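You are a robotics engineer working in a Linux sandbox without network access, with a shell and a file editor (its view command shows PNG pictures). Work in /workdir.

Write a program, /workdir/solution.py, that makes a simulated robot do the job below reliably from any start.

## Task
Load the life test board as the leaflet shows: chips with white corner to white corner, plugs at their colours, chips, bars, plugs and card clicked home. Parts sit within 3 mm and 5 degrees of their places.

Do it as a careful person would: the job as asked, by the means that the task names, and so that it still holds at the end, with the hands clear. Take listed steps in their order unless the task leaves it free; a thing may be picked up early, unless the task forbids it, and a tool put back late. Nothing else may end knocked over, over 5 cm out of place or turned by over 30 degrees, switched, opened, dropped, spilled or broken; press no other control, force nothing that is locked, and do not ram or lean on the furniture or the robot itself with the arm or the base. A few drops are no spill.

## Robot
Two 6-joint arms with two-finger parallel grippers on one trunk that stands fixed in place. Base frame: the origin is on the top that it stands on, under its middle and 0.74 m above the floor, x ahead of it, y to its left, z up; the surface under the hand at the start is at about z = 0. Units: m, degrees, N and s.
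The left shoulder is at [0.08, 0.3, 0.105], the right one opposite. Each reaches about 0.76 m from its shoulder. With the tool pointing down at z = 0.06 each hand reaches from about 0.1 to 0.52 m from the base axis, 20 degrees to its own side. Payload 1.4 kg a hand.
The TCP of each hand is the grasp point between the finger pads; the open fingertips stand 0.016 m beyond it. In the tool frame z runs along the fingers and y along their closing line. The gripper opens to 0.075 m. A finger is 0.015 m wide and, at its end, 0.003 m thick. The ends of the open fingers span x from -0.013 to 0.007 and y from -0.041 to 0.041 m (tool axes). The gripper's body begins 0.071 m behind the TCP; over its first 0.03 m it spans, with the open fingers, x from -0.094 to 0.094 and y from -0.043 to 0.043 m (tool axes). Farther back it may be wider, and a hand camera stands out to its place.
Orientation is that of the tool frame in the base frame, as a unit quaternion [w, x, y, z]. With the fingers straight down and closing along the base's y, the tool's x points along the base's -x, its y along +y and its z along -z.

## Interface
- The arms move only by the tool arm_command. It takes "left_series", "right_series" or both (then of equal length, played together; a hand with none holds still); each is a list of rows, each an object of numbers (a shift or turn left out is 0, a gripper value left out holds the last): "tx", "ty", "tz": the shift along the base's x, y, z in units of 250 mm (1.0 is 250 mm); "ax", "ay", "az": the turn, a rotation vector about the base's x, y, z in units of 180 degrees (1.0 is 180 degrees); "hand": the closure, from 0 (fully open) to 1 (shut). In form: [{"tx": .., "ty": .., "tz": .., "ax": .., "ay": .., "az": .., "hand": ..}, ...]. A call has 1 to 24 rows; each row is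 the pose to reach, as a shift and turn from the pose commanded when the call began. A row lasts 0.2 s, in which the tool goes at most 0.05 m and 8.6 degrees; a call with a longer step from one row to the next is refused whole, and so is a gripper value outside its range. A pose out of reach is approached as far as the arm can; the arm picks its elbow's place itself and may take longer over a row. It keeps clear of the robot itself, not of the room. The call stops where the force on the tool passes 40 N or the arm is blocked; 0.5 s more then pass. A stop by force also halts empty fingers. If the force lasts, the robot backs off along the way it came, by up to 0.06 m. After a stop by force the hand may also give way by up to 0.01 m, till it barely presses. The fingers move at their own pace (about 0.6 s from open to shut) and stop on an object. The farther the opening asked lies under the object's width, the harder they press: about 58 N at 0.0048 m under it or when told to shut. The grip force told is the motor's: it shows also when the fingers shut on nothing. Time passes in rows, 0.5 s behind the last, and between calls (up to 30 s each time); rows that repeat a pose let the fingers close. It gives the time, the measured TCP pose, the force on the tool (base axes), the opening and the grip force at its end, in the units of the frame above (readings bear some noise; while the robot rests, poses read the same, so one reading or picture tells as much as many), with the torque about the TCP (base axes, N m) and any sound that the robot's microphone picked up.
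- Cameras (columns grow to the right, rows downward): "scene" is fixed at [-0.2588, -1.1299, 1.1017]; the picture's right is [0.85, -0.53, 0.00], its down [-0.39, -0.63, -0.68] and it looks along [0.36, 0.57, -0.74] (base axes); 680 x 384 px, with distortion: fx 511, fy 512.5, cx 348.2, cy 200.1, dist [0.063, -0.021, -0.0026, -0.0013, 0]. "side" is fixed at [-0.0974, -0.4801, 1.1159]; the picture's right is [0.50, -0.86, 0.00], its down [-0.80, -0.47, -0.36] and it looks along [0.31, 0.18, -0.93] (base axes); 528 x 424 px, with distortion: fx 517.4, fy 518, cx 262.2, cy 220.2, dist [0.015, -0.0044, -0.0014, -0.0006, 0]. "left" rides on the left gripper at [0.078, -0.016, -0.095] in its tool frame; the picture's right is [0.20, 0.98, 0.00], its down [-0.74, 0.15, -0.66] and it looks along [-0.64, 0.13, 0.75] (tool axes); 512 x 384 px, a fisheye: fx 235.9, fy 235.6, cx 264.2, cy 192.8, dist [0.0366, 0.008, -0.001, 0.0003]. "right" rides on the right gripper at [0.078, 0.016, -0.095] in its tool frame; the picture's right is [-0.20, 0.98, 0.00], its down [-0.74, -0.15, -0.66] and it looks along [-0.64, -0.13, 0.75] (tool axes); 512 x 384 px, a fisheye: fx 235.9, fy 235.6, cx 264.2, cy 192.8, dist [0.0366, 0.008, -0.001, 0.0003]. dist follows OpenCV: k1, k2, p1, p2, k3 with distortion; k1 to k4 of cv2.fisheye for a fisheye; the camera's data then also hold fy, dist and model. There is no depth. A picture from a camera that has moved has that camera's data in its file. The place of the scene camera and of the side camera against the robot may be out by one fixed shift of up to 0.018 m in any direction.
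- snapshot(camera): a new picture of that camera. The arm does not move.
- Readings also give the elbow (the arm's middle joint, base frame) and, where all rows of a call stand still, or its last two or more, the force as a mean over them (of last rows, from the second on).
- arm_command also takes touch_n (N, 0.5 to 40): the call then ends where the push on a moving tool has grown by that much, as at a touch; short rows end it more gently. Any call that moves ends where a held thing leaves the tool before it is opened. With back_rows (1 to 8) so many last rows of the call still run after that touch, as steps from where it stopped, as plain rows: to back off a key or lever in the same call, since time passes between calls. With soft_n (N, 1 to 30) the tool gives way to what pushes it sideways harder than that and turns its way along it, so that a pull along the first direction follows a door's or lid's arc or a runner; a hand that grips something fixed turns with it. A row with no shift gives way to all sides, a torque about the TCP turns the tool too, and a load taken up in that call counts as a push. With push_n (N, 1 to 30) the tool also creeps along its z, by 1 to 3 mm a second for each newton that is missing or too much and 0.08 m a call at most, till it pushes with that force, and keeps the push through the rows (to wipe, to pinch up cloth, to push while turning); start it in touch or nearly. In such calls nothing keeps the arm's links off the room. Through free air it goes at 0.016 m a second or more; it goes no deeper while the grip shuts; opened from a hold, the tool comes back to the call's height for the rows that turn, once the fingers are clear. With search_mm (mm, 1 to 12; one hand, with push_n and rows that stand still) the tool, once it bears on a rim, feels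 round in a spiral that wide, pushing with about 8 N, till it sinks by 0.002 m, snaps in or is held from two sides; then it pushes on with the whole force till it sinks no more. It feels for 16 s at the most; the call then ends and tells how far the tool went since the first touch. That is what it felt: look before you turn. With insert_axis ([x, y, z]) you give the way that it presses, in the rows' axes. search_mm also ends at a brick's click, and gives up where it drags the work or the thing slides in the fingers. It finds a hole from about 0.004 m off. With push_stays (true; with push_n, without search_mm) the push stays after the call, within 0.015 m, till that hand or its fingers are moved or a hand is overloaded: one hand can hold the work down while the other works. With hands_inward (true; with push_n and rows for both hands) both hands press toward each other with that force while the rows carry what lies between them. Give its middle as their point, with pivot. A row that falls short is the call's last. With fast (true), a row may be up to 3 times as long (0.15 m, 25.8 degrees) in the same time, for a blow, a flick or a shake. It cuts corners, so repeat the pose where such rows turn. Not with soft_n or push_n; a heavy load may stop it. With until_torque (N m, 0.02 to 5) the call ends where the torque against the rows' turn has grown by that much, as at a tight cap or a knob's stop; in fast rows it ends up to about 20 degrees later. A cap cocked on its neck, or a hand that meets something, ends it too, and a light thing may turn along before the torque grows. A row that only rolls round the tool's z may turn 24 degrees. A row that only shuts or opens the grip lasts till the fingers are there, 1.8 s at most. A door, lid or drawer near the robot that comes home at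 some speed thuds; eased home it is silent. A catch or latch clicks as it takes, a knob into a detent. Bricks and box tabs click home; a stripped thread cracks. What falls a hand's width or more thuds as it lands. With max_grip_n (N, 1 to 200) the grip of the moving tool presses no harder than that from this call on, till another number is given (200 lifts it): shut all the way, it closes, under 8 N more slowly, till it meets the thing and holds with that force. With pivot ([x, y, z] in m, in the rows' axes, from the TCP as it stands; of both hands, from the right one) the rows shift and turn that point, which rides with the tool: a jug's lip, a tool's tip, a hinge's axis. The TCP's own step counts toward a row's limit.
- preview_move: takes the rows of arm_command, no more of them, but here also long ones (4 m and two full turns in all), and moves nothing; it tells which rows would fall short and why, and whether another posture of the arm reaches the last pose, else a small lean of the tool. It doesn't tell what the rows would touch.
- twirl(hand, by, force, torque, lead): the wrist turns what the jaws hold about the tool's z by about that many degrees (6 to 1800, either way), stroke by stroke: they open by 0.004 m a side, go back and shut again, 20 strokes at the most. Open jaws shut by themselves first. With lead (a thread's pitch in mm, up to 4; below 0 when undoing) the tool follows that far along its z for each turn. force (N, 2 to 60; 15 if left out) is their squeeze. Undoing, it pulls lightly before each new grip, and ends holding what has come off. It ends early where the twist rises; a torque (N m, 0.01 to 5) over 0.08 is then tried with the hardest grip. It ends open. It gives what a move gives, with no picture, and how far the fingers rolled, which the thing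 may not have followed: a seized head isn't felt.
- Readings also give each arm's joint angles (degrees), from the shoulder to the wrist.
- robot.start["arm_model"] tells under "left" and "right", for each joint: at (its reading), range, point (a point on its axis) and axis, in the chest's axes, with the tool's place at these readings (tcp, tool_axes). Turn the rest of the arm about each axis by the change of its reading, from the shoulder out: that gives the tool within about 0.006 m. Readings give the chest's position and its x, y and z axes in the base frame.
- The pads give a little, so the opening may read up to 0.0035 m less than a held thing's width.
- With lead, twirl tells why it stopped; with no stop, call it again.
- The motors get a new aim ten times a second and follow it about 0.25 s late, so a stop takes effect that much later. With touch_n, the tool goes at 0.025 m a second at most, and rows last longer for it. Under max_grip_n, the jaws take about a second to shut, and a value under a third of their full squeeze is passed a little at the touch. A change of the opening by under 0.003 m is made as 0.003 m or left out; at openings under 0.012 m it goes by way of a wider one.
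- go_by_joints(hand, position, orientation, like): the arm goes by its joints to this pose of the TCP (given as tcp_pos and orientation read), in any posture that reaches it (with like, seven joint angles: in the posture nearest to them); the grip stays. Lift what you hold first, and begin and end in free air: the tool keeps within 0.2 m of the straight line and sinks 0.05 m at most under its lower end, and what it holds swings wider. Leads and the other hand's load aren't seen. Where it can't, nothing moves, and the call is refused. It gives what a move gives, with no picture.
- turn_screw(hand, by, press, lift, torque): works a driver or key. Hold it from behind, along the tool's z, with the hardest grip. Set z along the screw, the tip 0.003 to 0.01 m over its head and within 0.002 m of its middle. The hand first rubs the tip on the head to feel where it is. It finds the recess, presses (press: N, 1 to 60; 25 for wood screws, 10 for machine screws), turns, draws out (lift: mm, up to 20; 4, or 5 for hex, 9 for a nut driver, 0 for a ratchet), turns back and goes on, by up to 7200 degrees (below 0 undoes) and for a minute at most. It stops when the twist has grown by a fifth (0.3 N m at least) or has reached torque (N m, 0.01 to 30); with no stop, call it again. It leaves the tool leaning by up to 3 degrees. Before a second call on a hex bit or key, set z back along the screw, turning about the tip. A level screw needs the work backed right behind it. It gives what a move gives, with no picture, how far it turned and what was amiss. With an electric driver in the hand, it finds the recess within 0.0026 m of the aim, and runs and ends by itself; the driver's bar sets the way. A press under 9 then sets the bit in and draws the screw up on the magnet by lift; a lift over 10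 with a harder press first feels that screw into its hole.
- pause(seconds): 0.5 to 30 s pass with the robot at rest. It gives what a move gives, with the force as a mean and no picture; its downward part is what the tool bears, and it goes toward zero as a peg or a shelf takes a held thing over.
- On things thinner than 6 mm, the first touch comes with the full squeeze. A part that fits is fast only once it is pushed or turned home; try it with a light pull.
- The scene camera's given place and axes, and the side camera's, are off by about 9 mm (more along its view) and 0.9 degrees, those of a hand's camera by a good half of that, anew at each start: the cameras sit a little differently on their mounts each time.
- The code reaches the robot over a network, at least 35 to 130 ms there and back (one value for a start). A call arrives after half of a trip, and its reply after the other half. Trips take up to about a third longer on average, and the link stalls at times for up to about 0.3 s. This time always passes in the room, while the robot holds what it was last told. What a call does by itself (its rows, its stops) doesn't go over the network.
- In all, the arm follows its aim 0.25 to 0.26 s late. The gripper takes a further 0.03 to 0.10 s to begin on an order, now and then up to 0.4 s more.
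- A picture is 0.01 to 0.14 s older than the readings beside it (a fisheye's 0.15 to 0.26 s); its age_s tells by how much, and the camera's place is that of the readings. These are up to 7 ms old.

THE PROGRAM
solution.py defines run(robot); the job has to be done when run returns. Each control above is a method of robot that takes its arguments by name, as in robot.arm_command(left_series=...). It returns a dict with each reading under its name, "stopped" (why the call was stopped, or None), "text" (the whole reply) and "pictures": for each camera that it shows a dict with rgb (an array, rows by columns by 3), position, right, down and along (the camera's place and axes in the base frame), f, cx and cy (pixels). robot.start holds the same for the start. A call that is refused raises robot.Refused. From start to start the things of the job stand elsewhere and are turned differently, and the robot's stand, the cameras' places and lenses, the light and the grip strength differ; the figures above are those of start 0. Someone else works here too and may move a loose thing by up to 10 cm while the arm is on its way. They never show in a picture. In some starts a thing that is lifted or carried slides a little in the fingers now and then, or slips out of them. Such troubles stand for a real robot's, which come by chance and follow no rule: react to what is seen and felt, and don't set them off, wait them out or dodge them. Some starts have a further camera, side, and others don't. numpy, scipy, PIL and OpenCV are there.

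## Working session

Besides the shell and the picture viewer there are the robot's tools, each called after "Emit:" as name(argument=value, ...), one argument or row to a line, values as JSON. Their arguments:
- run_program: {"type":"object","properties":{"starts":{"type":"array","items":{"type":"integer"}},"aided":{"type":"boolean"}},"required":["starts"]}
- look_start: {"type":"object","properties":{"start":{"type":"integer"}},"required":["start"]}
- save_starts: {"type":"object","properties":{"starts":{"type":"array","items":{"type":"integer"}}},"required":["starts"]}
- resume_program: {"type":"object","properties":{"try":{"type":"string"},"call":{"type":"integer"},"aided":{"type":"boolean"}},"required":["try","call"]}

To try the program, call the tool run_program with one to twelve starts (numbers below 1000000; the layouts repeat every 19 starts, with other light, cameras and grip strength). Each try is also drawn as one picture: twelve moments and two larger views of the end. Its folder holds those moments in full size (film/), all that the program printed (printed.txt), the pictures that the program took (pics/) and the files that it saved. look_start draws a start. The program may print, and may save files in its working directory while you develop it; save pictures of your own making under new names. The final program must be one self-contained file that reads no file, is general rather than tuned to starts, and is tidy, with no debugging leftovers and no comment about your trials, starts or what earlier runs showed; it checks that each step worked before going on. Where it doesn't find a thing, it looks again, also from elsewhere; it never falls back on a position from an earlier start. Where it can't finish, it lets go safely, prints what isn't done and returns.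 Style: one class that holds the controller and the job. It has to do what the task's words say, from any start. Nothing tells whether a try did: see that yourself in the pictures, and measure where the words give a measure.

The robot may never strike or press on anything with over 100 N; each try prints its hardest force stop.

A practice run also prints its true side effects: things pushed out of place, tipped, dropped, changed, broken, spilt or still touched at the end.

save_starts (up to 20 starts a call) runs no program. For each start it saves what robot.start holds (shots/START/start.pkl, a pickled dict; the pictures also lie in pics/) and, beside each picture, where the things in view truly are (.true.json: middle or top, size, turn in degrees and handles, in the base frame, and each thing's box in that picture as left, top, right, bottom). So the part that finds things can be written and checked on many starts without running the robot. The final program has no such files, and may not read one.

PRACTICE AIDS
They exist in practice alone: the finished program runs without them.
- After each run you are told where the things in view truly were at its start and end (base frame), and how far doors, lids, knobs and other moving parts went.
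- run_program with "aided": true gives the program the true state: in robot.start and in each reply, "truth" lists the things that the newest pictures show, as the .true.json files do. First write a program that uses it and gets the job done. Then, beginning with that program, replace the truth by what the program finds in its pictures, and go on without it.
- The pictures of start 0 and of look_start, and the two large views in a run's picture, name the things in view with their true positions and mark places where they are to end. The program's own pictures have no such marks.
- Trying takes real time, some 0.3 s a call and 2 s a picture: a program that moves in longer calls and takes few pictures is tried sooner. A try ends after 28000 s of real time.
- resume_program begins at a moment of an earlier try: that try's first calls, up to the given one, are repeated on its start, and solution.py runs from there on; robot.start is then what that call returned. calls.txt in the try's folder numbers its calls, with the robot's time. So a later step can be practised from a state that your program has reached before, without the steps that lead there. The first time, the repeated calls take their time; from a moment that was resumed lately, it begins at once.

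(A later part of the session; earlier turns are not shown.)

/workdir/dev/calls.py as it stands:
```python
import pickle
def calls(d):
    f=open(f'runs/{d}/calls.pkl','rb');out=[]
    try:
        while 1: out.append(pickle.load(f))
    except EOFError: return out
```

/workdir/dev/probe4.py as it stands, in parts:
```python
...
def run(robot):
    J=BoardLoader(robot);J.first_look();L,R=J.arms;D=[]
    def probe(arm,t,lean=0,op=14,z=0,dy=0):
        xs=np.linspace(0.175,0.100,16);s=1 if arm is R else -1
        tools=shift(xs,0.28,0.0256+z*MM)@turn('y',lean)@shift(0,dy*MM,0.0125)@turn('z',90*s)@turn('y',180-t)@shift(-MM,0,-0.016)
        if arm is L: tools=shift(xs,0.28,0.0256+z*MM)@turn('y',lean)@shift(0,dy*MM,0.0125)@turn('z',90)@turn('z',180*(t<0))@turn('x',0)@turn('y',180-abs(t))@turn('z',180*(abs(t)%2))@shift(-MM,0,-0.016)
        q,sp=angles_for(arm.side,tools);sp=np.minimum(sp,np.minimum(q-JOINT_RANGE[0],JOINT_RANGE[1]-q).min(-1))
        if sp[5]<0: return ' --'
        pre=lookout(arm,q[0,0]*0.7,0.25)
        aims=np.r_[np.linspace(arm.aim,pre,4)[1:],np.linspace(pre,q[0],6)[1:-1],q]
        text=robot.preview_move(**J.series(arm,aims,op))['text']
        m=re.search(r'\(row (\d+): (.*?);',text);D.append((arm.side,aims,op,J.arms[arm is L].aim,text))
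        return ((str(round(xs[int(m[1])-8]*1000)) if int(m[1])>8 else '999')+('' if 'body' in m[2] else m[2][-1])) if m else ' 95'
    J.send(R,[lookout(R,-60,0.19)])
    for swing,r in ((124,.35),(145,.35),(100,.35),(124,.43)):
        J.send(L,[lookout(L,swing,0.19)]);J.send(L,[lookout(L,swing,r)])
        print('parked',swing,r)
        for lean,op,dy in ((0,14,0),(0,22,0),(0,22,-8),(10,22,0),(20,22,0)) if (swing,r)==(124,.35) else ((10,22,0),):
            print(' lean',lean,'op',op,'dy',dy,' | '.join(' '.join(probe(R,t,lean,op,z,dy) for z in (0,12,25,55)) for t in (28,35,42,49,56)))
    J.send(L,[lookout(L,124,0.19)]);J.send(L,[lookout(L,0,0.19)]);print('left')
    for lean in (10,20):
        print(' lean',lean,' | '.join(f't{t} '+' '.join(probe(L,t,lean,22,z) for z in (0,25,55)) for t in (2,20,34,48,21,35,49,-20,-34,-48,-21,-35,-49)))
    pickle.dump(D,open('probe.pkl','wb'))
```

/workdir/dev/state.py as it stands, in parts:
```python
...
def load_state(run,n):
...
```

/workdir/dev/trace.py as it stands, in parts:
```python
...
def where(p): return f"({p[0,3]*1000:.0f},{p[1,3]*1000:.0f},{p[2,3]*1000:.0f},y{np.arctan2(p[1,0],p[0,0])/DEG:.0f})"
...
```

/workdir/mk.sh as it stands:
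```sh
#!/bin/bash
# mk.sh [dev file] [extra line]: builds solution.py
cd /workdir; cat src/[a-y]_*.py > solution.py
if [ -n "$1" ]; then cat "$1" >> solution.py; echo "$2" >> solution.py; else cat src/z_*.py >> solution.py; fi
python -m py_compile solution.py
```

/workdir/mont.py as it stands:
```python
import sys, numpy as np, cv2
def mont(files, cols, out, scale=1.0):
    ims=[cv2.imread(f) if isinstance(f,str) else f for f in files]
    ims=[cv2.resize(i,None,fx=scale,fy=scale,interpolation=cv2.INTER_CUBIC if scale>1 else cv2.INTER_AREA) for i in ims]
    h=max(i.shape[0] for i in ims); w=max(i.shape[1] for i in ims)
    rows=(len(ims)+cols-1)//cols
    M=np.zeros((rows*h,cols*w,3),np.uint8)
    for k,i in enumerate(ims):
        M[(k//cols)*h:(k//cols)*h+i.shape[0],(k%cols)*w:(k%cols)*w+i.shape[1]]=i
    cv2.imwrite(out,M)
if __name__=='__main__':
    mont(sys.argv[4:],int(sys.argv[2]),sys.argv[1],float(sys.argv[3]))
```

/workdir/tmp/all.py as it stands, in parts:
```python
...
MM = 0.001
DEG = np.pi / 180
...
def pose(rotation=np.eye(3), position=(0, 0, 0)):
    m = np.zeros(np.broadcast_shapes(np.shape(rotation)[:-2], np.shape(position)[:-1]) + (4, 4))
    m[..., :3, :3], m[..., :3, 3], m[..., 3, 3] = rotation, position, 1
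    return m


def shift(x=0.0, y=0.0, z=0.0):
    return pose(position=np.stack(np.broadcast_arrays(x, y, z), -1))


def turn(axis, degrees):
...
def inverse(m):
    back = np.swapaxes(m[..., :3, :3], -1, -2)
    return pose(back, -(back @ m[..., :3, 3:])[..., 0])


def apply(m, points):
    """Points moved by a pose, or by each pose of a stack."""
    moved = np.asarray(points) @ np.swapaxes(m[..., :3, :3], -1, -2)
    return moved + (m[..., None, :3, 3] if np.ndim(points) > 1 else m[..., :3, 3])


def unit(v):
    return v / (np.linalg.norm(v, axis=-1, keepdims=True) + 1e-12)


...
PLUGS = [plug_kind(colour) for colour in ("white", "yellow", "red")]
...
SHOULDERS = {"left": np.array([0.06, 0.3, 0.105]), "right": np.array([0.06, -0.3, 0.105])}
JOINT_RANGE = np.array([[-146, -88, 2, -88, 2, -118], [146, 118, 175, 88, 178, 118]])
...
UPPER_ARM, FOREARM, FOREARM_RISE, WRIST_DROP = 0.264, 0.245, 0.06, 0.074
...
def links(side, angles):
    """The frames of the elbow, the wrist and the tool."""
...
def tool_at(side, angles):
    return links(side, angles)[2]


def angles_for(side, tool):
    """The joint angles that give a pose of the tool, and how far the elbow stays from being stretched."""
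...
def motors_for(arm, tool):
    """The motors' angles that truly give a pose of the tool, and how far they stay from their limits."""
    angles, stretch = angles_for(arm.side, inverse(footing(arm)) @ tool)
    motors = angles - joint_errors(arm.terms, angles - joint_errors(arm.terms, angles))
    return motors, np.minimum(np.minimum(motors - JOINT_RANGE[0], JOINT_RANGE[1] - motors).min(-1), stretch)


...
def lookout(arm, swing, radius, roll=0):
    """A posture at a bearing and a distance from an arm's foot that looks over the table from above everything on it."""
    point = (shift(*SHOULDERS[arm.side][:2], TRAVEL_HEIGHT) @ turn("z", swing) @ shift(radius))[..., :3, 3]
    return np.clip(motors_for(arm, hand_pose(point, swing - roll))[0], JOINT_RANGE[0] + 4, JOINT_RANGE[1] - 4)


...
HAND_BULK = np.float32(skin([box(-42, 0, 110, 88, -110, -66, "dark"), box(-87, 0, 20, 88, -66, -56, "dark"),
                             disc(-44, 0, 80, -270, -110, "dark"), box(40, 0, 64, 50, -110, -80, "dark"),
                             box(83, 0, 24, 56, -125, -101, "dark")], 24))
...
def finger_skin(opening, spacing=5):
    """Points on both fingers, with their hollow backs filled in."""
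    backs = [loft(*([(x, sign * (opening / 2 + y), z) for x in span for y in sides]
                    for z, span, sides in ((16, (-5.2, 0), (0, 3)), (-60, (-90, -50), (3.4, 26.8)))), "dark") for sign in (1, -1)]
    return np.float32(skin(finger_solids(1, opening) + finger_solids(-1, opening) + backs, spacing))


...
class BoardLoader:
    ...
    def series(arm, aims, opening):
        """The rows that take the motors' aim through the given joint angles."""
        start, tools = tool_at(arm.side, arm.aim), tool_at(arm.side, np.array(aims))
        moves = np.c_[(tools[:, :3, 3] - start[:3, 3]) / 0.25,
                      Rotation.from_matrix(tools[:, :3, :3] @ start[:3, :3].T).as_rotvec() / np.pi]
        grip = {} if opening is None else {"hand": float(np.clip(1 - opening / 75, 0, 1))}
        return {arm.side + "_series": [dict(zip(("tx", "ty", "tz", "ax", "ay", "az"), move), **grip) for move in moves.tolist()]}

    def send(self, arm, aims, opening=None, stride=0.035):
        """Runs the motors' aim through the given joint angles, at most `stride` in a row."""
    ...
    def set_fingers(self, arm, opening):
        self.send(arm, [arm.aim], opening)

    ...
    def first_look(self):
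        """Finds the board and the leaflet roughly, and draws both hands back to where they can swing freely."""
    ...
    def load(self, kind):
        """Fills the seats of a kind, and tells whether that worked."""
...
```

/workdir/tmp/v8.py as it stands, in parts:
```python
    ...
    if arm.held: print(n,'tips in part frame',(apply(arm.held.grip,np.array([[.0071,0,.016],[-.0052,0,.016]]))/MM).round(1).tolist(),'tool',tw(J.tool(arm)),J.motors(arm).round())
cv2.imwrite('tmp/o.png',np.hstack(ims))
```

```bash
cd /workdir && cat > tmp/p2.py <<'EOF'
exec(open('pre.py').read()); exec(open('dev/state.py').read())
for run in ('026_start87','026_start90','026_start91','019_start49','025_start90','025_start91','016_start30'):
    try: J=load_state(run,99999)
    except Exception as e: print(run,'x');continue
    s=J.board@PLUGS[2].seats[0];out=[]
    for arm,ts in ((J.arms[1],(35,42,49)),(J.arms[0],(35,))):
        for t in ts:
            T=shift(*s[:2,3],0.038)@turn('z',90)@turn('y',180-t)@(turn('z',180) if arm.side=='left' else np.eye(4))@shift(-MM,0,-0.016)
            R=tool_at(arm.side,motors_for(arm,T)[0])@shift(MM,0,.016)
            out.append(f"{arm.side[0]}{t} {(R[:3,3]/MM).round().astype(int).tolist()} lean{np.arcsin(-R[0,2])/DEG:.0f}")
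    print(run,(s[:2,3]/MM).round(),*out)
EOF
python tmp/p2.py; python sum.py 026_start90 | grep -E "red|yellow" | cut -c1-200 | head -12;  python sum.py 026_start87 | grep -E "white|yellow|survey" | cut -c1-330 | sed -n '1,4p;11,15p'
```

```text
026_start87 [138. 278.] r35 [134, 277, 44] lean0 r42 [134, 277, 44] lean0 r49 [134, 278, 44] lean0 l35 [142, 287, 45] lean3
026_start90 [139. 280.] r35 [128, 289, 51] lean1 r42 [128, 289, 53] lean1 r49 [128, 288, 55] lean1 l35 [132, 271, 34] lean-1
026_start91 [141. 278.] r35 [136, 284, 42] lean2 r42 [135, 283, 41] lean2 r49 [135, 281, 39] lean2 l35 [145, 280, 43] lean-0
019_start49 [139. 277.] r35 [134, 276, 44] lean0 r42 [134, 276, 44] lean0 r49 [134, 276, 45] lean0 l35 [143, 286, 45] lean3
025_start90 [139. 279.] r35 [128, 287, 50] lean1 r42 [128, 287, 51] lean1 r49 [128, 286, 52] lean1 l35 [132, 271, 33] lean-1
025_start91 [141. 278.] r35 [136, 286, 42] lean2 r42 [135, 286, 41] lean2 r49 [135, 285, 41] lean2 l35 [145, 281, 44] lean0
016_start30 [139. 278.] r35 [129, 273, 44] lean0 r42 [129, 273, 43] lean0 r49 [129, 273, 43] lean0 l35 [143, 287, 46] lean2
#899 yellow(48,145,7,y70) 40.6L >TL5 
#1050 yellow(225,18,7,y0) 24.6R >TR41 
#1203 yellow(225,-35,0,y-150) 9.0L >TL15 
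#1356 yellow(225,0,0,y-120) 8.6L >TL14 
#1508 yellow(225,0,0,y-120) 8.6L >TL14 
#1660 yellow(225,0,0,y-120) 8.6L >TL14 
#1812 yellow(225,0,0,y-120) 8.6L >TL15 
#1964 yellow(225,0,0,y-120) 8.6L >TL14 
#2116 yellow(225,0,0,y-120) 8.6L >SL14 rim-2. p-2.5 *snap 
#2287 red(-63,-66,7,y26) infL 
#2419 red(-63,-66,7,y26) infL 
#2552 red(-63,-66,7,y26) infL 
#74 survey 
#641 white(282,7,0,y17) 4.1L >SL9 rim11. rim10.8 rim10.8 rim11.2 rim6.7 rim6.7 rim6.6 rim6.6 rim6.6 rim6.8 p0.8 p1.4 p1. p0.6 p-0.4 p-0.4 [#792 the part doesn't enter its seat <enter] >TL9 
#803 white(295,490,0,y90) 4.5L [#807 the part needs another grip <pick] 
#808 white(290,510,0,y31) 4.4L >TL2 
#1004 yellow(64,136,7,y-97) infL 
#1061 survey 
#1061 yellow(60,137,7,y-96) infL 
#1133 survey 
#1133 yellow(63,137,7,y-97) infL 
```

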